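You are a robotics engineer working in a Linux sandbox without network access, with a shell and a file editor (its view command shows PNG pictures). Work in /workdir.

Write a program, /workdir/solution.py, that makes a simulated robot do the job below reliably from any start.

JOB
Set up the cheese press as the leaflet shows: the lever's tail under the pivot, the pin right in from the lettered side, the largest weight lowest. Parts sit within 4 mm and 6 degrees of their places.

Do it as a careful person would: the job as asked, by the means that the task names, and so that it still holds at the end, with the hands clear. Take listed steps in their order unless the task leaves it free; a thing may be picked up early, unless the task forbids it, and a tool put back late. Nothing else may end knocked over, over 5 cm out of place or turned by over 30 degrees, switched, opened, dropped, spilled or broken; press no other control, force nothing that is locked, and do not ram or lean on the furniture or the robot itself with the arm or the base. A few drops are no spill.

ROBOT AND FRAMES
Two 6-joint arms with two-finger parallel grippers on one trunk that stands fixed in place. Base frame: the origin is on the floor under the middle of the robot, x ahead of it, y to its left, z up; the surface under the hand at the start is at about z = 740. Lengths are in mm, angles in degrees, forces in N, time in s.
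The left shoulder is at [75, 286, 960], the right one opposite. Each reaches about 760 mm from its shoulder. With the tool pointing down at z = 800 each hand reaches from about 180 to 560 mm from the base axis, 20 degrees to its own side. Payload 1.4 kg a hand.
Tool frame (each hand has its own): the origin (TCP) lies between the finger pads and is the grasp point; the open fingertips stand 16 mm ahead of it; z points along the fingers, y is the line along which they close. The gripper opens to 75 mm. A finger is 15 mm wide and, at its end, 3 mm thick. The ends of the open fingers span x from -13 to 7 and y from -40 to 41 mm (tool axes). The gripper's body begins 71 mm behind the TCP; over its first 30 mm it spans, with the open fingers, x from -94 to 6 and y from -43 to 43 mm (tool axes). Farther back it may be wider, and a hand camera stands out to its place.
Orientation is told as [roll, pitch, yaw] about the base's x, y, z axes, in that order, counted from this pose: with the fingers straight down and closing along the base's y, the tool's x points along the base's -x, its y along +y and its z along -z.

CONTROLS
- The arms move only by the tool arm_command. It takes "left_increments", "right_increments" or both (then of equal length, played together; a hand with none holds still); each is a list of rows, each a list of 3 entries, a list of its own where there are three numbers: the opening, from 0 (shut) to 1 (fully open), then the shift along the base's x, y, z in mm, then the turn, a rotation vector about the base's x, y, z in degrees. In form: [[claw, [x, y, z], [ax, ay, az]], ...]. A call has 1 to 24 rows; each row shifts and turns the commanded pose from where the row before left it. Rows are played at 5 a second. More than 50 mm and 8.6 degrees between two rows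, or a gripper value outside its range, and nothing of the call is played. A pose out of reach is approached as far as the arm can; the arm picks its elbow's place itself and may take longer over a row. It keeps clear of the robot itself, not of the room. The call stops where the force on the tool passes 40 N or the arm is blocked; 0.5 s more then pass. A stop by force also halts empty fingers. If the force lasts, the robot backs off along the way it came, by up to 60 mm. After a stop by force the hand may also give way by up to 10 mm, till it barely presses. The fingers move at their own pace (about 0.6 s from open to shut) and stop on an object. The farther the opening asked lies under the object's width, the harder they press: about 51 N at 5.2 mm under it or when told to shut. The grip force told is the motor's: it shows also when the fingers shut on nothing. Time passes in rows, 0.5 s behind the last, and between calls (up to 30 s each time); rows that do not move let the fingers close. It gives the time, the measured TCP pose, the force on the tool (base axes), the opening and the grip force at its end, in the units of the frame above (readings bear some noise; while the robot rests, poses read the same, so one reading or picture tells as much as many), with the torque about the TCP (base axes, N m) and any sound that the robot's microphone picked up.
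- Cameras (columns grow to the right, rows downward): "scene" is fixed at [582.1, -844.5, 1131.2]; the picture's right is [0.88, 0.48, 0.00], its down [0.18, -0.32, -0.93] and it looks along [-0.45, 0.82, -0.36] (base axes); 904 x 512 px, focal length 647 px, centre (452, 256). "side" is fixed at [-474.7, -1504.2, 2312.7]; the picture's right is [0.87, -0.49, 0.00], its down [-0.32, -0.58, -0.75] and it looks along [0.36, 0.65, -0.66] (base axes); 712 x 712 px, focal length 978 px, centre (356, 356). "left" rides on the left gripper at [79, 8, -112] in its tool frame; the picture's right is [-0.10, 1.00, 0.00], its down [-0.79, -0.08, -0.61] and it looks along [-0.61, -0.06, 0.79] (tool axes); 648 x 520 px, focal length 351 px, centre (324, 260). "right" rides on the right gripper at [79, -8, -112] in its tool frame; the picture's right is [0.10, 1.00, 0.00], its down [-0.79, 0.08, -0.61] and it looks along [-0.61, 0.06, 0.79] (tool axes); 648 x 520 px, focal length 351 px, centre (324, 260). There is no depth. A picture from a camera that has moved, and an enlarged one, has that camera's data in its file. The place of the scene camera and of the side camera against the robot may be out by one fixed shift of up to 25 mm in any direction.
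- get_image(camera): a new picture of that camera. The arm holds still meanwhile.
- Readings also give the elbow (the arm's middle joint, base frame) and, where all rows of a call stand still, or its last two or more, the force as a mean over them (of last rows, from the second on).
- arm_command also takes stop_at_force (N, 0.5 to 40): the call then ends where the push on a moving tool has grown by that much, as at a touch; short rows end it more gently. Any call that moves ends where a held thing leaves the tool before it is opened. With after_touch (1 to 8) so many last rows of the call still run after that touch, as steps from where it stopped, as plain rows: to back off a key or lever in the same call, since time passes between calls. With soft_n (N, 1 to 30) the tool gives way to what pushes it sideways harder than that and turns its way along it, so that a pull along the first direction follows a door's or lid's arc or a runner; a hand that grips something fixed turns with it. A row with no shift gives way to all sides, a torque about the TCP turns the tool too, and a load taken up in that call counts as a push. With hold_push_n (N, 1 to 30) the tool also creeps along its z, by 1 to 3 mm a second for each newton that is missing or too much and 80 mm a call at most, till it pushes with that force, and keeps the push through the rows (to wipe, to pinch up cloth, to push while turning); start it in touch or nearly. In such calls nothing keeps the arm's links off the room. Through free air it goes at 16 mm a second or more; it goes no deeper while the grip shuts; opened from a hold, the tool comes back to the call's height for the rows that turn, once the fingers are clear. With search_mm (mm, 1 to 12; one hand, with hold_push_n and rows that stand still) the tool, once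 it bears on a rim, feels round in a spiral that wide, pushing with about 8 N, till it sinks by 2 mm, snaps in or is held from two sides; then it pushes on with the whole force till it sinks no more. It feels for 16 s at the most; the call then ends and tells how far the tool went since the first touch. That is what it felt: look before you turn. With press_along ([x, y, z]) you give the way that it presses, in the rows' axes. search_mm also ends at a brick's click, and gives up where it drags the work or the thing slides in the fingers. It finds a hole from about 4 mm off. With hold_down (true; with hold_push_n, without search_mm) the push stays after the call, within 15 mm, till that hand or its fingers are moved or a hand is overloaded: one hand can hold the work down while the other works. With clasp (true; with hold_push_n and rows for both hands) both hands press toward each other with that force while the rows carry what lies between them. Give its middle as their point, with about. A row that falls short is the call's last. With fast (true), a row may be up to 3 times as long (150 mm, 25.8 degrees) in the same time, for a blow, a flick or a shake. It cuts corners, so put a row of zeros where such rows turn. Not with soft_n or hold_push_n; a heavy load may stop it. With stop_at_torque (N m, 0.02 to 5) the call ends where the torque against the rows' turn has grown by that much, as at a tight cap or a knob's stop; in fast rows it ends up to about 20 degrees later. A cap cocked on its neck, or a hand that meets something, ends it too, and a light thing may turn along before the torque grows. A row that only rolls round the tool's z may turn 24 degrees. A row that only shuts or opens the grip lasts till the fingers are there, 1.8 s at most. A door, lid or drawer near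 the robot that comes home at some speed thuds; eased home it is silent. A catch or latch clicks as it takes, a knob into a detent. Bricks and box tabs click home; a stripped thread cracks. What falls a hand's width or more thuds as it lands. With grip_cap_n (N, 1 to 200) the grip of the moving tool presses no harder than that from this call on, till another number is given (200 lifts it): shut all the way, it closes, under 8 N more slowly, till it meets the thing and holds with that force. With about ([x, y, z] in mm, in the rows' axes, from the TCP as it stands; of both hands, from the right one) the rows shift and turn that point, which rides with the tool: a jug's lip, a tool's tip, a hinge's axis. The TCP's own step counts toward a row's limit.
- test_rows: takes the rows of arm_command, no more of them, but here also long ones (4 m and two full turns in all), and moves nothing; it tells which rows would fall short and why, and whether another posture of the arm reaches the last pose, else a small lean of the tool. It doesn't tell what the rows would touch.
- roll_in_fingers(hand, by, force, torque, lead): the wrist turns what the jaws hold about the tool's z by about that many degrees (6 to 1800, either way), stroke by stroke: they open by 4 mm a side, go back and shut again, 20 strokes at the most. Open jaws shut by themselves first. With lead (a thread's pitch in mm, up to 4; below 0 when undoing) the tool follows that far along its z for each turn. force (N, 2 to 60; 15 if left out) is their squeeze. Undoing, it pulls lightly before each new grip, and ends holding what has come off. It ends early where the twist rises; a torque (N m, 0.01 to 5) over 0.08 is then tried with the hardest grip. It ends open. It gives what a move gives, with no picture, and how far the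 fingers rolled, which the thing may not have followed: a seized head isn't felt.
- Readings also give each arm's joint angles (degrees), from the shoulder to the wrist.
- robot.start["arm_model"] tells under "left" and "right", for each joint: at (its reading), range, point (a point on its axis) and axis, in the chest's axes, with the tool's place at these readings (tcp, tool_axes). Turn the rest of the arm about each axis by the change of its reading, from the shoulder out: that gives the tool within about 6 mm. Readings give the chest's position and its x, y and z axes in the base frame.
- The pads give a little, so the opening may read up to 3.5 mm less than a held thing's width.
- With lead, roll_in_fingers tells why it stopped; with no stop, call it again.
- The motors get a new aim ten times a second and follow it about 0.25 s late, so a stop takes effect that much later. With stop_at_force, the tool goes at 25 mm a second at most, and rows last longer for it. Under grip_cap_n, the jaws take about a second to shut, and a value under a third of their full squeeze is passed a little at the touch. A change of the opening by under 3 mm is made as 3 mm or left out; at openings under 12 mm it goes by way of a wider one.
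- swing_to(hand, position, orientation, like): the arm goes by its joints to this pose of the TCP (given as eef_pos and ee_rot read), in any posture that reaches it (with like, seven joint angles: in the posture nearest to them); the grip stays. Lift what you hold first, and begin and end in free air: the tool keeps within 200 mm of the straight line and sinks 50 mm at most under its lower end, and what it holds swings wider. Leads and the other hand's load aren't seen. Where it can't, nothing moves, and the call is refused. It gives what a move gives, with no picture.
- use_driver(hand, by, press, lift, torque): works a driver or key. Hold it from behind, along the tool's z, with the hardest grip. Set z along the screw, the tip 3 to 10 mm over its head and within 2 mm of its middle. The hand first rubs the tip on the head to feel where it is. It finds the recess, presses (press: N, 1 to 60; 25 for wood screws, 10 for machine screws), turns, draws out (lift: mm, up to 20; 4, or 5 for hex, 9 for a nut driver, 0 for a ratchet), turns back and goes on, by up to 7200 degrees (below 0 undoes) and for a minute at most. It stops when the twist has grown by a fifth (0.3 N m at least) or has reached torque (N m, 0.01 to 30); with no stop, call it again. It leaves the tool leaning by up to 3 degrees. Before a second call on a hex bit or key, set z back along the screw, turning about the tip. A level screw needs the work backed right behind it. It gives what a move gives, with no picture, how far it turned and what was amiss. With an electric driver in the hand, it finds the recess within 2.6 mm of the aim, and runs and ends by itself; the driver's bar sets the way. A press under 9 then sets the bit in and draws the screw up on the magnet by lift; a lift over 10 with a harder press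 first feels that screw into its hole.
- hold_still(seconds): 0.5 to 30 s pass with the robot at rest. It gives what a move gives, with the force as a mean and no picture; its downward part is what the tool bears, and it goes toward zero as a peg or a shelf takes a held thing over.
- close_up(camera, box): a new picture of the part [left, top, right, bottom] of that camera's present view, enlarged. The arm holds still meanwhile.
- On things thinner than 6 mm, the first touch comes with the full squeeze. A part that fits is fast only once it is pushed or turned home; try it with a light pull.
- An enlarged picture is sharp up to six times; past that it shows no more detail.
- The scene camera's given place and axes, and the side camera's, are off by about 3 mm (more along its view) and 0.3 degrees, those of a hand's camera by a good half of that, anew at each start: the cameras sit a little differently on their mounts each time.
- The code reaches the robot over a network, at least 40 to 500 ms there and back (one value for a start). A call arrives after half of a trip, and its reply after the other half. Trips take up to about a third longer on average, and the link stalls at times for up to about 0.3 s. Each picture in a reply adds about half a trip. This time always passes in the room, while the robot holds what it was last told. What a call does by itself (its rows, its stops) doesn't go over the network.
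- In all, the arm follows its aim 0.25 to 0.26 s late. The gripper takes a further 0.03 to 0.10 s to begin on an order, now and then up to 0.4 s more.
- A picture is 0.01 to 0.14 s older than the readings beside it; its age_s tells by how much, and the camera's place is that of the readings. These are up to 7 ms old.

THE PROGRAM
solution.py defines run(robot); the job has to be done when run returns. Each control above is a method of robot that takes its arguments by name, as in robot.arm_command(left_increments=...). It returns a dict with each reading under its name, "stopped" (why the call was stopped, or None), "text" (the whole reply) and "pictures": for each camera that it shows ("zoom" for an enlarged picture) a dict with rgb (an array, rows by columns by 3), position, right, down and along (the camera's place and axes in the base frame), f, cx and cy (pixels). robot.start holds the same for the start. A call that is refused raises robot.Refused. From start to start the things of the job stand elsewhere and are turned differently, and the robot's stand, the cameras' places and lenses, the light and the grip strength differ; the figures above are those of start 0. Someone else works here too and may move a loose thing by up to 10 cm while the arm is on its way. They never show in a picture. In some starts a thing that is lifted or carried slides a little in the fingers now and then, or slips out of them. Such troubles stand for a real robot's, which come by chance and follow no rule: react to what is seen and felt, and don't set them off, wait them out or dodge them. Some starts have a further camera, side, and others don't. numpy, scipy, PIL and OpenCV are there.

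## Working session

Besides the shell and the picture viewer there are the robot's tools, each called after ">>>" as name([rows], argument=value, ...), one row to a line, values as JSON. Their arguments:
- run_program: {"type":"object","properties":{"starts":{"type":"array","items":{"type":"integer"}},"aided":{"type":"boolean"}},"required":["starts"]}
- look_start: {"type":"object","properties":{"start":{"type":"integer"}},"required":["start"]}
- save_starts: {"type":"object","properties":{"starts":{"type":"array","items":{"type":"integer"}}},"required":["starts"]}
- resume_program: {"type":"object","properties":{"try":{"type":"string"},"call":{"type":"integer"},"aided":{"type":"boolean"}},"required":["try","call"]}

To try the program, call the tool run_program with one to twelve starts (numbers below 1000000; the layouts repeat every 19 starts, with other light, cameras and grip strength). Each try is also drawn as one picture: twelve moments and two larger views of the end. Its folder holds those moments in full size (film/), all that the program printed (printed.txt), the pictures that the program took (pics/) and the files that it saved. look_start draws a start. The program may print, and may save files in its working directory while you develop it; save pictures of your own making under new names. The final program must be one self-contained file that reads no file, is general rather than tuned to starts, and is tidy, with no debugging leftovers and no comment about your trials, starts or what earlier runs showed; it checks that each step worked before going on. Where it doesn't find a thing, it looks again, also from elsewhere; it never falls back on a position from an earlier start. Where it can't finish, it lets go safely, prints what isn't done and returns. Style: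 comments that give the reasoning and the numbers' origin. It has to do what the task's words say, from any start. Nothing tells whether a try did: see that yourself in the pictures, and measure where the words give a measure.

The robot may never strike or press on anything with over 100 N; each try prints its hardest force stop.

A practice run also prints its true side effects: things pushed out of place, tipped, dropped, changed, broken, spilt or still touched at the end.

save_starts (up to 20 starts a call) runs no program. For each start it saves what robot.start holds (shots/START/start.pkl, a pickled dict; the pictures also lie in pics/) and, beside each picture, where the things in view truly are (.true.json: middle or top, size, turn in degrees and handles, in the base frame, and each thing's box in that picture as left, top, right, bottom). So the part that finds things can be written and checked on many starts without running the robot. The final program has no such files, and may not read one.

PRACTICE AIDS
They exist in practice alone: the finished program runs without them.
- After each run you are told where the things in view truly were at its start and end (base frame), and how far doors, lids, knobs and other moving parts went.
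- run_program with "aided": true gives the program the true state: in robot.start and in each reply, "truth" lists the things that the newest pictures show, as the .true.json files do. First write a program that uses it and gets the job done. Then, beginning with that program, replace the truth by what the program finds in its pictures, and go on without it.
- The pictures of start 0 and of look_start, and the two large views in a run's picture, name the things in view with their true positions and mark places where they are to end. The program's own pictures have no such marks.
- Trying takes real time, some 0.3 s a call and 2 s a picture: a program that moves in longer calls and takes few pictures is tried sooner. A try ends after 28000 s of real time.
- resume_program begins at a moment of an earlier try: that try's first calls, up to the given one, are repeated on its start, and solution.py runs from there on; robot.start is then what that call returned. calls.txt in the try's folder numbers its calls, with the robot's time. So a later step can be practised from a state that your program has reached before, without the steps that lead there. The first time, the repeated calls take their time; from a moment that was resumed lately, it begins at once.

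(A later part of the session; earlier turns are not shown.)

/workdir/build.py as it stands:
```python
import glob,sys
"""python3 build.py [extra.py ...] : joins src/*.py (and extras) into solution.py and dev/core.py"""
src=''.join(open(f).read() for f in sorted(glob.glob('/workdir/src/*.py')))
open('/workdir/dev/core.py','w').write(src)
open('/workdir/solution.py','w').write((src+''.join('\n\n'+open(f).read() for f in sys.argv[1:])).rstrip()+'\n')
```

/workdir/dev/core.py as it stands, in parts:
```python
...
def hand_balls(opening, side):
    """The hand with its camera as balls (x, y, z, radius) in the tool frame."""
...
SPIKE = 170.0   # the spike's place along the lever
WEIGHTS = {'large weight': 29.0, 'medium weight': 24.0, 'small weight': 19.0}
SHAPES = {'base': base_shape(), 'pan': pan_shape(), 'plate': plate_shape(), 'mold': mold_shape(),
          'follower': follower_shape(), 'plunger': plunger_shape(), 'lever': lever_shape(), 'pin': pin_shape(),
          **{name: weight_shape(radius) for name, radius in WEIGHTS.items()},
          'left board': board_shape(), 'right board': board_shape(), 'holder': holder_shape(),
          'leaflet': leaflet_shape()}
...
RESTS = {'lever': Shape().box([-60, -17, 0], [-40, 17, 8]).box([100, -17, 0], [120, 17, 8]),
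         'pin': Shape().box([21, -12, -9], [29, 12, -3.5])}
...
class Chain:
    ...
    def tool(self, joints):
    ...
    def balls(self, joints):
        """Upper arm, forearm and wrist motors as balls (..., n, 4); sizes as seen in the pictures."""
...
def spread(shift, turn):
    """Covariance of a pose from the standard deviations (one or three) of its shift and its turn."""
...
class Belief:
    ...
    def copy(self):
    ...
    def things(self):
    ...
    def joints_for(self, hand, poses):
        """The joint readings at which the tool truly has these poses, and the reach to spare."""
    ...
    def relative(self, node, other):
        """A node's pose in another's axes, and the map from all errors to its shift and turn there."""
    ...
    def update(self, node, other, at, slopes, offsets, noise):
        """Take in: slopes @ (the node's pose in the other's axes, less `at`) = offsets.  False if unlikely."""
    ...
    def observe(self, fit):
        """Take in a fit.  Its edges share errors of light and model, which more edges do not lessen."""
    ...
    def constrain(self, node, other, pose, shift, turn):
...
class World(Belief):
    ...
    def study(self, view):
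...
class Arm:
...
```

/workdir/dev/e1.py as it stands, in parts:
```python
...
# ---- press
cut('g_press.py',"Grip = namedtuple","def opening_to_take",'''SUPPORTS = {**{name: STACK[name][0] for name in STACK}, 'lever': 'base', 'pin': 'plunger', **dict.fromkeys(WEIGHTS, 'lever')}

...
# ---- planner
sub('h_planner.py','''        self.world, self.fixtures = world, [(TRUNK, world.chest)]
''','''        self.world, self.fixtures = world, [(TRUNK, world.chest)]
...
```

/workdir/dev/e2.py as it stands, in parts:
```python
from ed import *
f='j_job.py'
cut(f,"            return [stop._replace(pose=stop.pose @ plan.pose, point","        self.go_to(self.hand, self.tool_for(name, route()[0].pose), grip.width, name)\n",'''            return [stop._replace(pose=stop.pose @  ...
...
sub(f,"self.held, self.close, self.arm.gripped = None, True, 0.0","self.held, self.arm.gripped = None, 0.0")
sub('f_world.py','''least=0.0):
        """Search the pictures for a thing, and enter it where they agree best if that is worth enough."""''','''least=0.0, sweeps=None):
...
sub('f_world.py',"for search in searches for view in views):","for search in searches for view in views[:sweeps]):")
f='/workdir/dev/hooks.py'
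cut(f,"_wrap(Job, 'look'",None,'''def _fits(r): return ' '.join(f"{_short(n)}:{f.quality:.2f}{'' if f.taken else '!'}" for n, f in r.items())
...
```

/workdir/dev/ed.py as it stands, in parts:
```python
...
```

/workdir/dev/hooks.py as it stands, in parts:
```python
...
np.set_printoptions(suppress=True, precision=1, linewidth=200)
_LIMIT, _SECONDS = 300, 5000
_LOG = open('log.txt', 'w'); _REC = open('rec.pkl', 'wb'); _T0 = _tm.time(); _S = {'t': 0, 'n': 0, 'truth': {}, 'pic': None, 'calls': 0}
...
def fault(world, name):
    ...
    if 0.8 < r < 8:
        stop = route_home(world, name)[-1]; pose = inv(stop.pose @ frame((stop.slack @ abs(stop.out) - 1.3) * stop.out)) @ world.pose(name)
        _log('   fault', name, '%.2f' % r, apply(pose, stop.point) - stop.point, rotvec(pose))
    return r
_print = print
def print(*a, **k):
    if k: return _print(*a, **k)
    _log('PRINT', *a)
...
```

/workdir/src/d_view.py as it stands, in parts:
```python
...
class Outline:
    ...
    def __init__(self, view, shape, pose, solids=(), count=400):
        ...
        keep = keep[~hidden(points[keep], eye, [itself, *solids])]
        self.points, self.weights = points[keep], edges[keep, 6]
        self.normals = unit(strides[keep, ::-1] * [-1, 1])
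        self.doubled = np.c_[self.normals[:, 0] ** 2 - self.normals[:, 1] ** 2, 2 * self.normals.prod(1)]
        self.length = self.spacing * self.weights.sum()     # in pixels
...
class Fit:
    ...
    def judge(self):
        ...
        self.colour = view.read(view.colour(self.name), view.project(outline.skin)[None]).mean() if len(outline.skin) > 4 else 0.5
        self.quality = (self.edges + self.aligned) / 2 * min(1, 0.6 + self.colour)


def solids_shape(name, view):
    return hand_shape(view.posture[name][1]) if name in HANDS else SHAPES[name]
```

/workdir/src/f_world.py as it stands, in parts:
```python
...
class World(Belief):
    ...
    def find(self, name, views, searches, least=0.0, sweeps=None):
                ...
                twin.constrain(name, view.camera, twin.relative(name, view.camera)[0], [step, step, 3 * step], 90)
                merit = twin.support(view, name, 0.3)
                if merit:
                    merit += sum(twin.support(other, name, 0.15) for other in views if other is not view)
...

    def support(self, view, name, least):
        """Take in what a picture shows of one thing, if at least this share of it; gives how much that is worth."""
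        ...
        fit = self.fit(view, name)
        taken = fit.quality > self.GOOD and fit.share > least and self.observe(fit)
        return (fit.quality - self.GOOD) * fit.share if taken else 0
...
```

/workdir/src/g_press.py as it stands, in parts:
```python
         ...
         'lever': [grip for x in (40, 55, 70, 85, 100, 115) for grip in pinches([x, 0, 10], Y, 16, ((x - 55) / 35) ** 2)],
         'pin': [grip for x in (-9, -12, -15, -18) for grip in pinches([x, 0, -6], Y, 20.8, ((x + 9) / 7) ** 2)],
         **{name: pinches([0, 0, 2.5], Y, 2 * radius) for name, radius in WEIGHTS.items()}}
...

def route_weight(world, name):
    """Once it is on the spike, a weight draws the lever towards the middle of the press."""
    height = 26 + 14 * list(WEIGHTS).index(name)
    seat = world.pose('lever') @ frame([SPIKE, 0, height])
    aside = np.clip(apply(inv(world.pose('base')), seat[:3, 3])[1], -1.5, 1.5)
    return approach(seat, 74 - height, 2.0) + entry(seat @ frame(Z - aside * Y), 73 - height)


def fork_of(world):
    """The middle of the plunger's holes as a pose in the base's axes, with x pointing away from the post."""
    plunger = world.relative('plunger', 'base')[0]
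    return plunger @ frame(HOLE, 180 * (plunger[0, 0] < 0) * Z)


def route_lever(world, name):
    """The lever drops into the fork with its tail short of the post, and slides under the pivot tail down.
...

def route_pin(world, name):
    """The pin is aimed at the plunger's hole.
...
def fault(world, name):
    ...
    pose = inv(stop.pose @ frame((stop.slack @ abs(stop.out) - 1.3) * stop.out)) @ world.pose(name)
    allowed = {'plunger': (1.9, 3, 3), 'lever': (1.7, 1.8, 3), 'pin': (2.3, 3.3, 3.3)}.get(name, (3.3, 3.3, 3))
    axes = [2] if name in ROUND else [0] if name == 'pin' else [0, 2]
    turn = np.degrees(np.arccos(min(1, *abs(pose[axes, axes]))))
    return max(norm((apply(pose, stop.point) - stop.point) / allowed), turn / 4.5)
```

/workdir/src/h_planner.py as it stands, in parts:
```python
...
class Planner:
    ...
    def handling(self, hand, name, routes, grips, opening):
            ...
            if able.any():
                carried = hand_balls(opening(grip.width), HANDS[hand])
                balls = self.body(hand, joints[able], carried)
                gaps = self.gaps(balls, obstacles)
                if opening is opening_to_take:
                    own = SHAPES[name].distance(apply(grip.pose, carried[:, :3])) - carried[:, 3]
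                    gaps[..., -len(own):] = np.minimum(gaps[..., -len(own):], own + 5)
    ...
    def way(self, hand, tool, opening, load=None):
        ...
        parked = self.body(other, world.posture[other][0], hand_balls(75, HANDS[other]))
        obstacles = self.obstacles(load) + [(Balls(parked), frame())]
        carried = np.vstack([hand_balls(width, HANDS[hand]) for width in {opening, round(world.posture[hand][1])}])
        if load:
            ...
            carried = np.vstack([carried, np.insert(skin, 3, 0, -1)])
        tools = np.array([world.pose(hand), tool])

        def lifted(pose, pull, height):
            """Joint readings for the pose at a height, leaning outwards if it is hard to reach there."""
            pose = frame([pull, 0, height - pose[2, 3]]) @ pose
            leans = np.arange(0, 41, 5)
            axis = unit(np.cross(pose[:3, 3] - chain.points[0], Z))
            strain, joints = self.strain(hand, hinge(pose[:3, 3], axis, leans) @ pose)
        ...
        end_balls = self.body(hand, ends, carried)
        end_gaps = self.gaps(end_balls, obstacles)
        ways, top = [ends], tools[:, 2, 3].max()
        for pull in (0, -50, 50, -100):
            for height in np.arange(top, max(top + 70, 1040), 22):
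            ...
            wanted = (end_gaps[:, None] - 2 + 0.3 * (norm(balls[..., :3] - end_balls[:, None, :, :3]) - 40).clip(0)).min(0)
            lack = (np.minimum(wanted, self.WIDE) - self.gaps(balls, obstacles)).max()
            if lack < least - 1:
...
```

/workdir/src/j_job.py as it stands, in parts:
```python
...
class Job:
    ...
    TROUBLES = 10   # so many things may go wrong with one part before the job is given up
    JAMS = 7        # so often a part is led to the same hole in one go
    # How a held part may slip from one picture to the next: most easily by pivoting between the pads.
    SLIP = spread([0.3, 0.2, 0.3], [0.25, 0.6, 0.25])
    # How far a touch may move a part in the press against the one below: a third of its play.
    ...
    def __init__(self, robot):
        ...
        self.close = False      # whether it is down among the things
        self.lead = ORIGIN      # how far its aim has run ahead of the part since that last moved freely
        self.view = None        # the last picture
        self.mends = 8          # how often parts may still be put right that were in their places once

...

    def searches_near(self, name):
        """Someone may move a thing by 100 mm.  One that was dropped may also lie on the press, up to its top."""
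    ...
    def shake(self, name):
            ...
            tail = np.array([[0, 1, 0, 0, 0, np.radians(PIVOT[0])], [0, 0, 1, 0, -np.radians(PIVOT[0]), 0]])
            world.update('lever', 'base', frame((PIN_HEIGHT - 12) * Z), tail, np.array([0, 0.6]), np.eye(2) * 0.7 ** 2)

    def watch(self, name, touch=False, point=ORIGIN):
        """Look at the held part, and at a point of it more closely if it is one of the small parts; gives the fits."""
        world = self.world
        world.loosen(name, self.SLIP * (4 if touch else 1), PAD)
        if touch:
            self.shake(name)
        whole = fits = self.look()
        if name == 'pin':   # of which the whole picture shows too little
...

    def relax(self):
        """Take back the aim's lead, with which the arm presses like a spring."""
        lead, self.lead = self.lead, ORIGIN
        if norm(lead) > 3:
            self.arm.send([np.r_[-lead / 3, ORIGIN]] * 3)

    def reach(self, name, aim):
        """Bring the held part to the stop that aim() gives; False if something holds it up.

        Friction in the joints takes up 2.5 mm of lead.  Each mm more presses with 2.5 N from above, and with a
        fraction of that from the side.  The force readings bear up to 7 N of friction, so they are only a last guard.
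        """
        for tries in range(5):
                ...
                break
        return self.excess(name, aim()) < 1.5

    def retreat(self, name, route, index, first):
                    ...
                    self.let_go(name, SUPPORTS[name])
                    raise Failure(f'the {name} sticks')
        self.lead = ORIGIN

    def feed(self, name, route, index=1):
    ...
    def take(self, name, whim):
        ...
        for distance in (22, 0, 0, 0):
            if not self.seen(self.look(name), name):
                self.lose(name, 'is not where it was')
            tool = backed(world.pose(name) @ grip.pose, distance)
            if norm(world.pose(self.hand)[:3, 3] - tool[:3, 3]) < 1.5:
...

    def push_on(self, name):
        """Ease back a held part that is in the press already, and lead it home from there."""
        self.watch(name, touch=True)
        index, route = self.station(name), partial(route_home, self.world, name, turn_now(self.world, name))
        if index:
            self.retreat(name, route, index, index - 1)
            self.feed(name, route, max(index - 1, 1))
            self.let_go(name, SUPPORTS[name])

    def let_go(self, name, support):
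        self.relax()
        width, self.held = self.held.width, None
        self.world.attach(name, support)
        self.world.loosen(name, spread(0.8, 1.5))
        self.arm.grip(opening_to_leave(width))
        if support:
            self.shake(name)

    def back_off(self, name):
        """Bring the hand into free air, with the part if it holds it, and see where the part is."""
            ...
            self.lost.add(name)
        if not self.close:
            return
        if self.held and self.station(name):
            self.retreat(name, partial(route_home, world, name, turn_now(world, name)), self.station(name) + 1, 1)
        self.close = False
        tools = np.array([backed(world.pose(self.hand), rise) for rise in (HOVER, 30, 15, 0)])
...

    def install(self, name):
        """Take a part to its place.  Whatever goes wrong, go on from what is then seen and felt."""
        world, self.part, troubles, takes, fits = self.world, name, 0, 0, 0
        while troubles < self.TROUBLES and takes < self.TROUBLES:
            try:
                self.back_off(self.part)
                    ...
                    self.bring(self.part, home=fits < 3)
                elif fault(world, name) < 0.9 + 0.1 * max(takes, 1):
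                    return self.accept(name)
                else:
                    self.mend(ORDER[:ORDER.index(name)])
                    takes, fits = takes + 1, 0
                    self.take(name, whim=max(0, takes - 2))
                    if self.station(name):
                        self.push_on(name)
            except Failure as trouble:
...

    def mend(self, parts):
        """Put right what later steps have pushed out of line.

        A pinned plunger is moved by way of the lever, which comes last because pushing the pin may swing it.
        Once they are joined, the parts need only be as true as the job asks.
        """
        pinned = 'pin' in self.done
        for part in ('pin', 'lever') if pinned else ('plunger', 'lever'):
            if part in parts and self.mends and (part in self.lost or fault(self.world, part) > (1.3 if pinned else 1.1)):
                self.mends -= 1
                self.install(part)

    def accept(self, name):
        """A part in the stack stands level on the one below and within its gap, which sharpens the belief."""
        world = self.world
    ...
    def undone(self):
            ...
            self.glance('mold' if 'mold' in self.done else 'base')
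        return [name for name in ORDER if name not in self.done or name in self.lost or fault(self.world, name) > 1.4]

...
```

```bash
cd /workdir; cp -r src src_bak7; cd dev; cat > /tmp/e4.py <<'E'
from ed import *
G,J='g_press.py','j_job.py'
sub(G,"""'pin': [grip for x in (-9, -12, -15, -18) for grip in pinches([x, 0, -6], Y, 20.8, ((x + 9) / 7) ** 2)],""",
      """'pin': [grip for x in (-11, -13, -15, -17) for grip in pinches([x, 0, -6], Y, 20.8, ((x + 11) / 7) ** 2)],""")
cut(G,'def route_weight(world, name):','def fork_of(world):','''def route_weight(world, name):
    """Once it is on the spike, a weight draws the lever, and with it the whole stack, to the middle of the press."""
    height = 26 + 14 * list(WEIGHTS).index(name)
    seat = world.pose('lever') @ frame([SPIKE, 0, height])
    pull = apply(inv(seat) @ world.pose('base'), AXIS + [SPIKE, 0, PIN_HEIGHT + height - 12]) * [1, 1, 0]
    stops = entry(seat @ frame(Z + drawn(ORIGIN, pull, 2.5)), 73 - height)
    if name == 'large weight':
        stops[-2] = stops[-2]._replace(slack=np.array([1.3, 1.3, 2.4]))
    return approach(seat, 74 - height, 2.0) + stops


''')
cut(G,'def route_lever(world, name):','def route_pin(world, name):','''def trapped(world, name):
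    """Whether a part can no longer be lifted out: the lever holds the plunger down, and the pin holds the lever."""
    return world.parent.get({'plunger': 'lever', 'lever': 'pin'}.get(name)) == 'plunger'


def route_lever(world, name):
    """The lever drops into the fork with its tail short of the post, and draws the fork to the middle of the press.

    Raised by 7 mm and dipping by 7 degrees, it then slides under the pivot with over 4 mm to spare above and
    below, so it does not drag the plunger along.  At last it levels out with the holes in line.
    """
    fork = fork_of(world)
    place = AXIS[0] if trapped(world, name) else np.clip(fork[0, 3], -0.3, 2.6)     # the slot ends at -1
    level = frame([place, 0, PIN_HEIGHT])

    def lever(hole, shift, dip):
        return world.pose('base') @ hole @ frame(shift, -dip * Y) @ frame(-12 * Z)

    above = lever(frame(fork[:3, 3], yaw_of(fork) * Z), [35, 0, 11], 0)
    sinking = [entry(between(above, lever(level, [35, 0, 11], 0), share), 15, -35 * X)[index]
               for index, share in enumerate((0.2, 0.6, 1))]
    sinking[-1] = sinking[-1]._replace(slack=np.array([LOOSE, 1.0, 2.4]))
    slot, tail, middle = lever(level, [3, 0, 7], 7), np.array([-97, 0, 12]), np.array([70, 0, 12])
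    return [*approach(above, 15, [8, 0.7, 0], -35 * X), *sinking,
            *approach(slot, 24, [0, 1, 4], tail, X)[2:], *entry(slot, 24, tail, X),
            Stop(lever(level, 2.5 * Z, 2), middle, Z, np.array([0.8, 1.2, 2.0]), False),
            Stop(lever(level, -Z, 0), middle, Z, np.array([1.1, 1.3, 2.4]), True)]


''')
sub(G,'''    allowed = {'plunger': (1.9, 3, 3), 'lever': (1.7, 1.8, 3), 'pin': (2.3, 3.3, 3.3)}.get(name, (3.3, 3.3, 3))
''','''    allowed = {'plunger': (1.9, 3, 3), 'lever': (1.7, 1.8, 4), 'pin': (2.3, 3.3, 3.3)}.get(name, (3.3, 3.3, 3))
    shift = (apply(pose, stop.point) - stop.point) / allowed
''')
sub(G,'''    return max(norm((apply(pose, stop.point) - stop.point) / allowed), turn / 4.5)''','''    return max(norm(shift[:2]), abs(shift[2]), turn / 4.5)''')
sub(G,'''    stop = route_home(world, name)[-1]
    pose = inv(stop.pose @ frame((stop.slack @ abs(stop.out) - 1.3) * stop.out)) @ world.pose(name)
''','''    stop = route_home(world, name)[-1]
    seat = stop.pose @ frame((stop.slack @ abs(stop.out) - 1.3) * stop.out)
    if name in WEIGHTS:
        seat = spike_seat(world, name)
    pose = inv(seat) @ world.pose(name)
''')
sub(G,'''def route_weight(world, name):''','''def spike_seat(world, name):
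    """The collar is 26 high, and each weight 14."""
    return world.pose('lever') @ frame([SPIKE, 0, 26 + 14 * list(WEIGHTS).index(name)])


def route_weight(world, name):''')
cut(G,'''    height = 26 + 14 * list(WEIGHTS).index(name)
    seat = world.pose('lever')''','''    if name == 'large weight':''','''    seat, depth = spike_seat(world, name), 48 - 14 * list(WEIGHTS).index(name)
    pull = apply(inv(seat) @ world.pose('base'), AXIS + [SPIKE, 0, PIN_HEIGHT + 62 - depth]) * [1, 1, 0]
    stops = entry(seat @ frame(Z + drawn(ORIGIN, pull, 2.5)), depth - 1)
''')
sub(G,'approach(seat, 74 - height, 2.0)','approach(seat, depth, 2.0)')

sub('h_planner.py','''                carried = hand_balls(opening(grip.width), HANDS[hand])
''','''                carried = hand_balls(opening(grip.width), HANDS[hand])
                if opening is opening_to_leave:
                    shut = hand_balls(grip.width, HANDS[hand])
                    carried = np.vstack([carried, shut[shut[:, 2] > -40]])
''')
sub(J,'''            world.update('lever', 'base', frame((PIN_HEIGHT - 12) * Z), tail, np.array([0, 0.6]), np.eye(2) * 0.7 ** 2)
''','''            world.update('lever', 'base', frame((PIN_HEIGHT - 12) * Z), tail, np.array([0, 0.6]), np.eye(2) * 0.7 ** 2)
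        if 'lever' in self.done and 'pin' not in self.lost:
            # A pin in both cheeks lies along their holes.  That tells its distance from a camera, and so its depth.
            pin = world.relative('pin', 'plunger')[0]
            if norm(pin[:3, 3] - HOLE) < 33:
                lean = np.degrees(np.cross(pin[:3, 0], Y * np.sign(pin[1, 0])))
                along = frame(HOLE + pin[1, 3] * Y, rot(lean) @ pin[:3, :3])
                world.constrain('pin', 'plunger', along, [0.6, 90, 0.6], [1.3, 90, 1.3])
''')
cut(J,'    def relax(self):','    def reach(self, name, aim):','''    def relax(self):
        """Take back the aim's lead, with which the arm presses like a spring, as far as friction does not hold it."""
        spring = self.lead - drawn(ORIGIN, self.lead, self.FRICTION)
        if norm(spring) > 1.5:
            self.lead = self.lead - spring
            self.arm.send([np.r_[-spring / 3, ORIGIN]] * 3)

    def freed(self):
        """The part has moved freely.  If that was upwards, the aim has to cross the friction again on the way down."""
        self.lead = np.clip(self.lead[2], 0, self.FRICTION) * Z

''')
sub(J,'''    JAMS = 7        # so often a part is led to the same hole in one go
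''','''    JAMS = 7        # so often a part is led to the same hole in one go
    FRICTION = 4.5  # by so much the aim can turn back before the joints follow
''')
sub(J,'''        Friction in the joints takes up 2.5 mm of lead.  Each mm more presses with 2.5 N from above, and with a
        fraction of that from the side.  The force readings bear up to 7 N of friction, so they are only a last guard.
''','''        Each mm of lead presses with 2.5 N from above, and with a fraction of that from the side.  The force
        readings bear up to 7 N of friction, so they are only a last guard.  In a hole, only the depth has to be met.
''')
sub(J,'''        return self.excess(name, aim()) < 1.5
''','''        stop = aim()
        return self.excess(name, stop._replace(slack=np.maximum(stop.slack, LOOSE * stop.tight * (stop.out == 0)))) < 1.5
''')
sub(J,'''                    raise Failure(f'the {name} sticks')
        self.lead = ORIGIN
''','''                    raise Failure(f'the {name} sticks')
        self.freed()
''')
sub(J,'''                else:
                    self.lead = ORIGIN
                if tight[index + 1''','''                else:
                    self.freed()
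                if tight[index + 1''')
sub(J,'''            if not self.seen(self.look(name), name):
                self.lose(name, 'is not where it was')
''','''            if not self.sees(name):
                self.lose(name, 'is not where it was')
''')
sub(J,'''    def searches_near(self, name):''','''    def sees(self, name):
        """Whether a part is about where it was, by the hand's camera or else by the scene camera."""
        middle, reach = apply(self.world.pose(name), SHAPES[name].middle), SHAPES[name].radius + 30
        return (self.seen(self.look(name), name) or self.seen(self.zoom(self.hand, middle, reach), name, spread(1, 1))
                or self.seen(self.glance(name), name, spread(1, 1)))

    def searches_near(self, name):''')
cut(J,'    def push_on(self, name):','    def let_go(self, name, support):','''    def push_on(self, name):
        """Lead home a held part that is in the press already, after easing it back if it is free to go."""
        self.watch(name, touch=True)
        index, route = self.station(name), partial(route_home, self.world, name, turn_now(self.world, name))
        if trapped(self.world, name):
            last = len(route()) - 1
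            if name == 'lever':
                self.retreat(name, route, last, last - 1)
                self.reach(name, lambda: route()[last - 1])
                self.freed()
            self.feed(name, route, last)
        elif index:
            self.retreat(name, route, index, index - 1)
            self.feed(name, route, max(index - 1, 1))
        else:
            return
        self.let_go(name, SUPPORTS[name])

''')
sub(J,'''        if not self.close:
            return
        if self.held and self.station(name):''','''        if not self.close:
            return
        if self.held and trapped(world, name):
            self.let_go(name, SUPPORTS[name])
        if self.held and self.station(name):''')
sub(J,'def install(self, name):','def install(self, name, limit=1.0):')
sub(J,'''        """Take a part to its place.  Whatever goes wrong, go on from what is then seen and felt."""''','''        """Take a part to its place.  Whatever goes wrong, go on from what is then seen and felt.

        The limit of its fault is well within the job's, and widens a little with each new grip.
        """''')
sub(J,'''elif fault(world, name) < 0.9 + 0.1 * max(takes, 1):''','''elif fault(world, name) < limit + 0.1 * max(takes - 1, 0):''')
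sub(J,'''                    self.mend(ORDER[:ORDER.index(name)])
''','''                    if not self.station(name):
                        self.mend(ORDER[:ORDER.index(name)])
''')
sub(J,'''                    if self.station(name):
                        self.push_on(name)''','''                    if self.station(name) or trapped(world, name):
                        self.push_on(name)''')
cut(J,'    def mend(self, parts):','    def accept(self, name):','''    def mend(self, parts):
        """Put right what later steps have pushed out of line; if that fails, it is not tried again.

        A pinned plunger is moved by way of the lever, which comes last because pushing the pin may swing it.
        Under the weights, the lever is only moved if it comes near the job's limit itself.
        """
        for part in ('pin', 'lever') if trapped(self.world, 'lever') else ('plunger', 'lever'):
            limit = 1.9 if part == 'lever' and 'large weight' in self.done else 1.3
            if part in parts and self.mends and (part in self.lost or fault(self.world, part) > limit):
                mends, self.mends = self.mends, 0
                self.install(part, limit - 0.15)
                self.mends = mends - 1

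''')
sub(J,'''fault(self.world, name) > 1.4]''','''fault(self.world, name) > 2]''')
sub('/workdir/dev/hooks.py',"_LIMIT, _SECONDS = 300, 5000","_LIMIT, _SECONDS = 260, 5000")
E
PYTHONPATH=. python3 /tmp/e4.py; cd ..; python3 build.py dev/hooks.py
cd dev; cat > t60.py <<'E'
from dv import *
import resource
np.set_printoptions(suppress=True,precision=1,linewidth=200)
for run,n in (('021_start10',160),('021_start3',215),('021_start6',195),('021_start5',185)):
    R=records(run); S=[r for r in R if r[0]=='state']; st=[r for r in S if r[2]['parent'].get('lever')=='plunger' and r[2]['parent'].get('pin') is None][-1]
    w=World(R[0][1]); vars(w).update(copy.deepcopy(st[2])); p=Planner(w); t=time.time(); pl=p.choose('pin')
    print(run,pl.hand,'%.1f'%pl.cost,pl.home,apply(pl.grip.pose,PAD),'lean %.0f'%np.degrees(np.arcsin(-pl.grip.pose[2,0])),'%.0fs'%(time.time()-t),[len(route_home(w,n)) for n in ORDER],['%.1f'%fault(w,n) for n in ORDER[:6]])
    del R,S
print(resource.getrusage(0).ru_maxrss/1e3)
E
OMP_NUM_THREADS=1 python3 t60.py
```

```text
021_start10 right 1.6 True [-17.   0.   3.] lean 22 1s [6, 6, 7, 8, 8, 15, 9, 10, 9, 7] ['0.2', '0.3', '0.2', '0.4', '0.4', '0.7']
021_start3 right 0.9 True [-15.    0.    3.5] lean 30 1s [6, 6, 7, 8, 8, 15, 9, 10, 9, 7] ['0.3', '0.3', '0.5', '0.4', '0.6', '1.1']
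021_start6 left 0.9 True [-15.    0.    3.5] lean 30 1s [6, 6, 7, 8, 8, 15, 9, 10, 9, 7] ['0.4', '0.4', '0.6', '0.6', '0.9', '0.7']
021_start5 right 1.8 True [-17.   0.   3.] lean 22 1s [6, 6, 7, 8, 8, 15, 9, 10, 9, 7] ['0.3', '0.6', '0.6', '0.4', '0.9', '0.5']
542.424
```

```bash
cd /workdir; python3 dev/lg.py 021_start0 24 104 | grep -v "miss\|grip\|glanced\|LEFT" | cut -c1-150 | head -24; python3 dev/lg.py 021_start0 421 520 | grep -v "retreat\|glanced" | sed 's/ lead \[[^]]*\]//' | cut -c1-125 | head -24
```

```text
c25 find mold True (array([209.2, -299.3, 748.7]), 'tilt 2') [212 -296 750]
c25 find follower True (array([332.1, -307.2, 743.8]), 'tilt 2') [335 -305 750]
c25 find pan True (array([219 , 230.6, 743.9]), 'tilt 2') [222 231 750]
c25 find plate True (array([373.1, 237.2, 740.9]), 'tilt 1') [376 237 750]
c25 find lever True (array([240.8, 349.3, 744]), 'tilt 1') [243 347.3 750]
c25 find base True (array([326.8, 5.3, 739.8]), 'tilt 0') [327.4 7.9 739.5]
c25 find right board True (array([304.3, -357.1, 740]), 'tilt 0') [305 -355 740]
c25 find left board True (array([293.2, 264.1, 740]), 'tilt 0') [295 264 740]
c25 find large weight True (array([282.7, -417.7, 750]), 'tilt 0') [285 -417 750]
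c25 find medium weight True (array([353.2, -418 , 750.2]), 'tilt 1') [355 -417 750]
c25 find small weight True (array([453.6, -383 , 748.3]), 'tilt 32') [459 -382 749]
c25 find pin True (array([192 , -417.5, 758.7]), 'tilt 0') [195 -417 759]
c25 find plunger True (array([418.3, -305.8, 750.1]), 'tilt 0') [420 -305 750]
c25 find holder True (array([419.1, -304.4, 747.1]), 'tilt 2')
c25 find leaflet True (array([481.3, 3.4, 728.9]), 'tilt 0') [484.5 -13 740.5]
c25 == take pan
c25 PLAN pan right cost 0.3 home pad [0 60.6 15.5] lean 22
c40 == bring pan
c40 PLAN pan right cost 0.0 home pad [-1 60.6 14.9] lean 22
c42 == bring pan
c42 PLAN pan right cost 0.0 home pad [0.8 60.1 14.3] lean 22
c44 == bring pan
c44 PLAN pan right cost 7.4 down [328.8 -95.6 762] pad [1.5 60.2 14.3] lean 22
c56 == take pan
c421 == bring lever
c421 PLAN lever right cost 0.0 home pad [52.8 0.5 21.1] lean 32
c429 f miss [-1.6 0.9 3.1 0 1.3 -0.2] ex -1.2 true [141 -1.1 176] e [-104.3 -0 -2.9] F [2.1, 1.4, 0.1]
c432 f miss [0.2 1 1.4 -0.1 0.5 -0.4] ex -0.8 true [140 -1 172] e [-105.3 -0.1 -2.7] F [-0.3, -0.2, -1.1]
c436 f miss [-0.7 0.5 -0.8 0 0.2 -0.2] ex -0.3 true [141 -1.1 171] e [-105.4 0.3 -3.1] F [-1.4, 0.1, 0.0]
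c439 T miss [-1 -0.8 -2.3 -0.6 0.1 -0.2] ex -0.1 true [141.1 -0.1 163] e [-105.2 0.5 -2.2] F [-0.5, -0.5, 0.8]
c442 T miss [2.6 -3.3 -4.5 -1.3 -1.1 -0.5] ex 2.1 true [137.3 3.1 158] e [-105.7 0.2 -0.8] F [-0.4, -1.0, 2.6]
c446 b miss [-0.1 1.2 3.3 0.1 -0.3 -0.4] ex 0.3 true [137 -0.8 165] e [-103.9 -0.5 -1.6] F [1.6, 0.8, -4.1]
c449 b miss [-0.6 -0.1 -1 -0 -0.4 0.8] ex -0.6 true [136.1 0.2 170] e [-103.8 0.1 -2] F [-0.6, -0.8, -3.2]
c452 b miss [-0.8 -1.3 -2.3 0.3 -0.2 1.1] ex -0.2 true [135.2 2.3 175] e [-102.9 -0.6 -2.1] F [-3.8, -2.1, -1.9]
c455 f miss [-1.3 0.2 -1.5 0.3 -0.1 0.3] ex -1.0 true [135.2 2.1 174] e [-102.8 -1.6 -1.7] F [-0.1, -0.5, 0.9]
c459 f miss [-3 2.2 0.8 0.6 0.3 0.7] ex 1.4 true [135.1 0.1 168] e [-100.2 -1.6 -1.8] F [-1.0, -0.9, 0.5]
c462 f miss [-2.7 1.1 3.3 0.6 0.4 0.2] ex 0.3 true [134.2 3 166] e [-99.4 -3.1 -2.3] F [-3.4, -2.4, -2.6]
c465 f miss [-0.9 -0.3 3.9 0.3 0.2 -0] ex -0.5 true [132.3 5.1 165] e [-99 -3.7 -2] F [-3.8, -2.5, -2.2]
c468 T miss [-0.6 -0.8 -2.1 0.1 -0 -0.1] ex -0.3 true [131.3 5.2 163] e [-98 -3.2 -2.5] F [-0.4, -0.5, -0.6]
c471 T miss [3.6 -4.2 -5.4 -0.8 -1.1 -0.3] ex 3.0 true [127.4 8.4 159] e [-97.9 -2.9 -0.8] F [1.2, -0.9, 4.5]
c475 b miss [-0.3 -0.5 3 0 0.1 0.6] ex -0.3 true [128.5 10.2 167] e [-96.4 -5.3 -2.2] F [-1.8, -0.6, -2.3]
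c478 b miss [-0.9 -0.5 1.8 0.1 0.1 -0.9] ex -0.4 true [128.4 9.2 168] e [-95.6 -5 -2.1] F [0.4, 0.5, -3.3]
c481 b miss [-0.8 -0.5 -0.8 0.1 0 0.2] ex -1.3 true [127.4 10.1 174] e [-94.3 -6.5 -2.2] F [0.8, -0.5, -3.2]
c484 f miss [-1.3 -0.5 -2 -0 -0.1 0.9] ex -0.5 true [127.4 10.1 175] e [-93.7 -6.2 -2.1] F [-1.1, -1.0, -4.2]
c488 f miss [-2.1 -0.5 -0.4 -0.2 0.3 0.8] ex -0.3 true [126.4 13 170] e [-91.9 -8.3 -2.3] F [-3.2, -1.2, -2.1]
c491 T miss [-2.8 1.6 -0.9 0.5 0.7 0.5] ex -1.2 true [127.2 11.8 162] e [-91.8 -8.9 -2.1] F [-0.4, -0.8, 0.9]
c494 T miss [-2.3 -0.1 0.8 0.4 0.3 0.3] ex -1.7 true [125.4 13.9 154] e [-91.7 -9.4 -0.9] F [-0.2, -0.6, 1.4]
c497 T miss [-3 1.6 1.2 0.5 0.3 0.4] ex -1.0 true [124.4 13.9 149] e [-90.3 -10 -1.3] F [2.7, -0.1, 1.4]
```

```bash
cd /workdir; python3 dev/lg.py 021_start0 353 421 all | grep -v "miss\|grip\|LEFT\|glanced" | sed -E 's/(look#[0-9]+ .|zoom#[0-9]+ .).*(lever:[0-9.!]+).*/\1 \2/' | cut -c1-125 | head -36; grep -h "FAIL in" runs/021_start0/log.txt | head -5 | cut -c1-200
```

```text
c353 look#166 l lever:0.66
c353 == bring lever
c353 PLAN lever left cost 8.1 down [339.6 258 750] pad [85.9 0 19.1] lean 16
c355 look#167 l lever:0.78
c356 zoom#168 l lever:0.82
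c358 look#169 l lever:0.77
c359 zoom#170 l lever:0.77
c361 look#171 l lever:0.76
c362 zoom#172 l lever:0.77
c365 look#173 l lever:0.79
c366 zoom#174 s lever:0.75
c366 == take lever
c366 PLAN lever left cost 0.7 home pad [55 0 19.5] lean 30
c368 look#175 l lever:0.81
c370 look#176 l lever:0.74
c372 look#177 l lever:0.70
c374 STOP stopped in row 10 (left hand): the held thing left the tool; the commanded pose is now the measured one [('left_eef
c375 == locate lever
c376 look#178 l lever:0.62
c376 find lever True (array([398.9, 141.6, 744.9]), 'tilt 5') [339 257.3 750]
c376 == take lever
c376 PLAN lever left cost 8.6 down [242.2 263.6 750] pad [55 0 18.2] lean 12
c378 look#179 l lever:0.71
c380 look#180 l lever:0.67
c382 look#181 l lever:0.79
c384 look#182 l lever:0.77
c388 look#183 l lever:0.85
c388 == bring lever
c388 PLAN lever left cost 7.5 down [242 263.6 750] pad [56.1 0.2 19.7] lean 12
c393 look#184 l lever:0.80
c394 zoom#185 l lever:0.73
c396 look#186 l lever:0.85
c397 zoom#187 l lever:0.75
c399 look#188 l lever:0.84
c400 zoom#189 l lever:0.73
c403 look#190 l lever:0.76
 638  93.7 c40 FAIL in way the right arm has no clear way
 638  93.7 c40 FAIL in bring the right arm has no clear way
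 661 105.0 c42 FAIL in way the right arm has no clear way
 661 105.0 c42 FAIL in bring the right arm has no clear way
 777 171.5 c67 FAIL in way the right arm has no clear way
```

```bash
cd /workdir/dev; cat > /tmp/e5.py <<'E'
from ed import *
sub('d_view.py','''        self.points, self.weights = points[keep], edges[keep, 6]
''','''        self.points, self.weights = points[keep], edges[keep, 6]
        self.across = self.weights * (abs(edges[keep, 3]) < 0.7)    # of the edges that do not run along x
''')
E
PYTHONPATH=. python3 /tmp/e5.py; cd ..; python3 build.py dev/hooks.py; cd dev; sed -n 40,60p dv.py; cat > t61.py <<'E'
from dv import *
for run,ns in (('021_start0',list(range(160,215,2))),('021_start3',list(range(100,215,4))),('021_start6',list(range(100,200,4)))):
    R=records(run); out=[]
    for n in ns:
        try: w,v,T=at_look(R,n)
        except Exception as e: continue
        f=w.study(v).get('lever')
        if f is None or not f.quality: continue
        o=f.outline; L=o.across.sum()*o.spacing
        out.append('%d%s %.0f %.0f/%.0f'%(n,v.camera[0],100*f.quality,100*np.average(f.met,weights=o.across+1e-9),L))
    print(run,' | '.join(out)); del R
E
OMP_NUM_THREADS=1 python3 t61.py
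```

```text
    """world as it was before look n, the view, and the truth"""
    w=World(R[0][1]); st=next(r for r in R if r[0]=='state' and r[1]==n); vars(w).update(copy.deepcopy(st[2]))
    r=next(r for r in R if r[0]=='pic' and r[1]==n); p=dict(r[3]); p['rgb']=cv2.imdecode(p['rgb'],-1)
    v=View(r[2]['camera'],p,w.posture); v.rgb=p['rgb']
    return w,v,r[4]
021_start0 162l 71 57/200 | 164l 69 63/159 | 166l 66 46/112 | 168l 82 75/136 | 170l 77 76/131 | 172l 77 80/149 | 174s 75 73/429 | 176l 74 67/253 | 178l 62 82/40 | 180l 67 29/45 | 182l 77 58/25 | 184l 80 76/0 | 186l 85 83/0 | 188l 84 82/0 | 190l 75 47/47 | 192r 72 54/54 | 194r 61 30/65 | 196r 80 71/7 | 198r 76 36/7 | 200r 78 36/7 | 202r 79 79/11 | 204s 25 25/488 | 206r 89 90/37 | 208r 88 89/37 | 210r 88 91/37 | 212r 88 90/37 | 214r 88 90/37
021_start3 116l 77 65/205 | 120l 91 88/59 | 124l 93 89/61 | 128r 78 68/209 | 132r 80 61/210 | 136r 81 70/210 | 140s 79 79/438 | 144r 80 72/216 | 148r 80 71/217 | 152r 80 71/223 | 156r 80 72/225 | 160s 80 81/436 | 164r 80 72/223 | 168r 78 72/242 | 172r 76 65/239 | 176r 77 69/234 | 180r 78 70/239 | 184r 71 56/242 | 188s 80 79/421 | 192r 76 64/245 | 196r 72 59/237 | 200r 70 57/181 | 204r 71 57/181 | 208r 70 54/178 | 212r 65 50/196
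021_start6 108s 74 62/340 | 112l 87 76/20 | 116l 80 76/55 | 120s 78 77/457 | 124l 85 91/35 | 128l 89 88/0 | 132l 87 87/0 | 136l 87 86/0 | 140l 87 87/0 | 144l 88 88/0 | 148l 83 83/0 | 152l 85 85/0 | 156l 83 84/0 | 160l 87 87/0 | 164l 85 84/0 | 168l 82 83/0 | 192l 88 89/0 | 196l 88 90/0
```

```bash
cd /workdir/dev; cat > /tmp/e6.py <<'E'
from ed import *
sub('d_view.py','''        self.quality = (self.edges + self.aligned) / 2 * min(1, 0.6 + self.colour)
''','''        self.quality = (self.edges + self.aligned) / 2 * min(1, 0.6 + self.colour)

    def telling(self):
        """The lever's bar fits anywhere along itself and either way round; only its spike and its ends tell."""
        across = self.outline.across
        return self.name != 'lever' or across.sum() * self.outline.spacing > 100 and self.met @ across > 0.45 * across.sum()
''')
sub('f_world.py','''                merit = twin.support(view, name, 0.3)
''','''                merit = twin.support(view, name, 0.3, first=True)
''')
sub('f_world.py','def support(self, view, name, least):','def support(self, view, name, least, first=False):')
sub('f_world.py','''fit.share > least and self.observe(fit)''','''fit.share > least and (not first or fit.telling()) and self.observe(fit)''')
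E
PYTHONPATH=. python3 /tmp/e6.py; cd ..; python3 build.py dev/hooks.py; cd dev; cat > t62.py <<'E'
from dv import *
np.set_printoptions(suppress=True,precision=0,linewidth=200)
R=records('021_start0'); S=[r for r in R if r[0]=='state']; st=[r for r in S if r[2]['parent'].get('pan')=='right'][0]
w=World(R[0][1]); vars(w).update(copy.deepcopy(st[2])); p=Planner(w); p.fixtures+=[(s,w.pose(n)) for n,s in RESTS.items()]
g=Grip(w.relative('right','pan')[0],3.2,0,True); pl=p.choose('pan',('right',g)); tool=route_home(w,'pan',pl.pose)[0].pose@g.pose
print(w.pose('right')[:3,3],tool[:3,3],w.posture['right'][0],w.joints_for('right',tool)[0],w.pose('left')[:3,3])
og=p.gaps; names=['trunk','rest','rest']+[n for n in w.things() if n!='pan']+['other arm']
def gaps(balls,obs):
    r=og(balls,obs)
    if balls.shape[0]>2:
        i=np.unravel_index((r+ 1e3*((np.arange(len(r))<3)|(np.arange(len(r))>len(r)-4))[:,None]).argmin(),r.shape); b=balls[i]
        print(len(r),i,'%.0f'%r[i],b,[n for n,o in zip(names,obs) if og(b[None],[o])[0]<r[i]+.1])
    return r
p.gaps=gaps
try: p.way('right',tool,3.2,'pan')
except Failure as e: print(e)
E
OMP_NUM_THREADS=1 python3 t62.py | cut -c1-200 | head -14
```

```text
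[272. 197. 811.] [341. -53. 813.] [68. 58. 55. 43. 93.  5.] [ 44.  24. 116.  19. 100.  25.] [ 256.  432. 1000.]
32 (np.int64(14), np.int64(90)) -24 [323.  98. 843.   5.] ['base']
36 (np.int64(16), np.int64(90)) -24 [323.  98. 844.   5.] ['base']
36 (np.int64(16), np.int64(136)) -24 [306.  87. 918.  18.] ['base']
39 (np.int64(17), np.int64(426)) -20 [321.  97. 846.   0.] ['base']
42 (np.int64(16), np.int64(239)) -14 [305. 103. 916.   7.] ['base']
45 (np.int64(18), np.int64(176)) -10 [338.  97. 913.   2.] ['base']
45 (np.int64(17), np.int64(338)) -8 [305.  96. 917.   0.] ['base']
48 (np.int64(3), np.int64(346)) -3 [159. 234. 849.   0.] ['trunk']
47 (np.int64(3), np.int64(346)) -3 [159. 235. 841.   0.] ['trunk']
51 (np.int64(3), np.int64(346)) -3 [159. 236. 847.   0.] ['trunk']
51 (np.int64(39), np.int64(319)) -4 [340.  82. 890.   0.] ['base']
54 (np.int64(45), np.int64(319)) -5 [341.  83. 860.   0.] ['base']
44 (np.int64(9), np.int64(334)) -34 [127. 199. 812.   0.] ['trunk']
```

```bash
cd /workdir/dev; cat > /tmp/e7.py <<'E'
from ed import *
sub('h_planner.py','''        obstacles = self.obstacles(load) + [(Balls(parked), frame())]
''','''        trunk, *obstacles = self.obstacles(load) + [(Balls(parked), frame())]
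''')
sub('h_planner.py','''        tools = np.array([world.pose(hand), tool])

''','''        tools = np.array([world.pose(hand), tool])

        def gaps(balls):
            """The load, made of balls without a radius, need not keep the guard's distance from the trunk."""
            return np.minimum(self.gaps(balls, obstacles), self.gaps(balls, [trunk]) + 20 * (balls[..., 3] == 0))

''')
sub('h_planner.py','end_gaps = self.gaps(end_balls, obstacles)','end_gaps = gaps(end_balls)')
sub('h_planner.py','- self.gaps(balls, obstacles)).max()','- gaps(balls)).max()')
sub('h_planner.py','for pull in (0, -50, 50, -100):','for pull in (0, -50, 50, -100, 100):')
E
PYTHONPATH=. python3 /tmp/e7.py; cd ..; python3 build.py dev/hooks.py; cd dev; sed -i 's/^p.gaps=gaps//; s/^try: p.way/try: print(len(p.way/; s/3.2,.pan.)$/3.2,"pan")))/' t62.py; OMP_NUM_THREADS=1 python3 t62.py | tail -1; sed -n 1,59p ../src/d_view.py
```

```text
the right arm has no clear way
# ---------------------------------------------------------------------------------------- pictures

def thinned(rows, count):
    """At most so many rows, evenly chosen."""
    return rows[np.linspace(0, len(rows) - 1, min(count, len(rows))).astype(int)]


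def hidden(points, eye, solids):
    """Which points the solids (shape, pose, margin) hide from the eye."""
    result = np.zeros(len(points), bool)
    for shape, pose, margin in solids:
        middle, rays = apply(pose, shape.middle) - eye, unit(points - eye)
        near = ~result & (norm(np.cross(rays, middle)) < shape.radius + margin)
        if near.any():
            into = inv(pose)
            result[near] = shape.hides(apply(into, points[near]), apply(into, eye), margin)
    return result


class View:
    """A picture, with the posture that the arms had when it was taken.  Points are in camera axes."""
    FAINT = 1.5     # a slope of so many Lab units a pixel counts as half an edge; grain stays under 1

    def __init__(self, camera, picture, posture):
        self.camera, self.posture = camera + ' camera', posture
        self.focal, self.centre = picture['f'], np.array([picture['cx'], picture['cy']]) - 0.5
        self.lab = cv2.cvtColor(picture['rgb'].astype(np.float32) / 255, cv2.COLOR_RGB2Lab)
        self.size = np.array(self.lab.shape[1::-1])
        self.cache = {}

    def project(self, points):
        return points[..., :2] * (self.focal / np.maximum(points[..., 2:], 1)) + self.centre

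    def shows(self, points):
        pixels = self.project(points)
        return (points[..., 2] > 30) & ((pixels > 3) & (pixels < self.size - 4)).all(-1)

    @staticmethod
    def read(image, pixels, border=cv2.BORDER_CONSTANT):
        """The image's values at rows of pixels."""
        pixels = pixels.astype(np.float32)
        return np.concatenate([cv2.remap(image, pixels[i:i + 30000], None, cv2.INTER_LINEAR, borderMode=border)
                               for i in range(0, len(pixels), 30000)])

    def smooth(self, blur):
        """The picture blurred, with hue counting for more than shade."""
        return cv2.GaussianBlur(self.lab * np.float32([1, 1.5, 1.5]), (0, 0), blur)

    def field(self, blur):
        """Edge direction as cosine and sine of its double angle, of length 1 at a clear edge."""
        level = round(2 * np.log2(max(blur, 1)))
        if level not in self.cache:
            blur = 2 ** (level / 2)
            image = self.smooth(0.6 * blur)
            u, v = cv2.Sobel(image, -1, 1, 0) / 8, cv2.Sobel(image, -1, 0, 1) / 8
            power = (u * u + v * v).sum(2, keepdims=True) + self.FAINT ** 2 * min(1, 2.5 / blur) ** 2
            field = np.dstack([(u * u - v * v).sum(2), (2 * u * v).sum(2)]) / power
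            self.cache[level] = cv2.GaussianBlur(field, (0, 0), 0.5 * blur)
        return self.cache[level]
```

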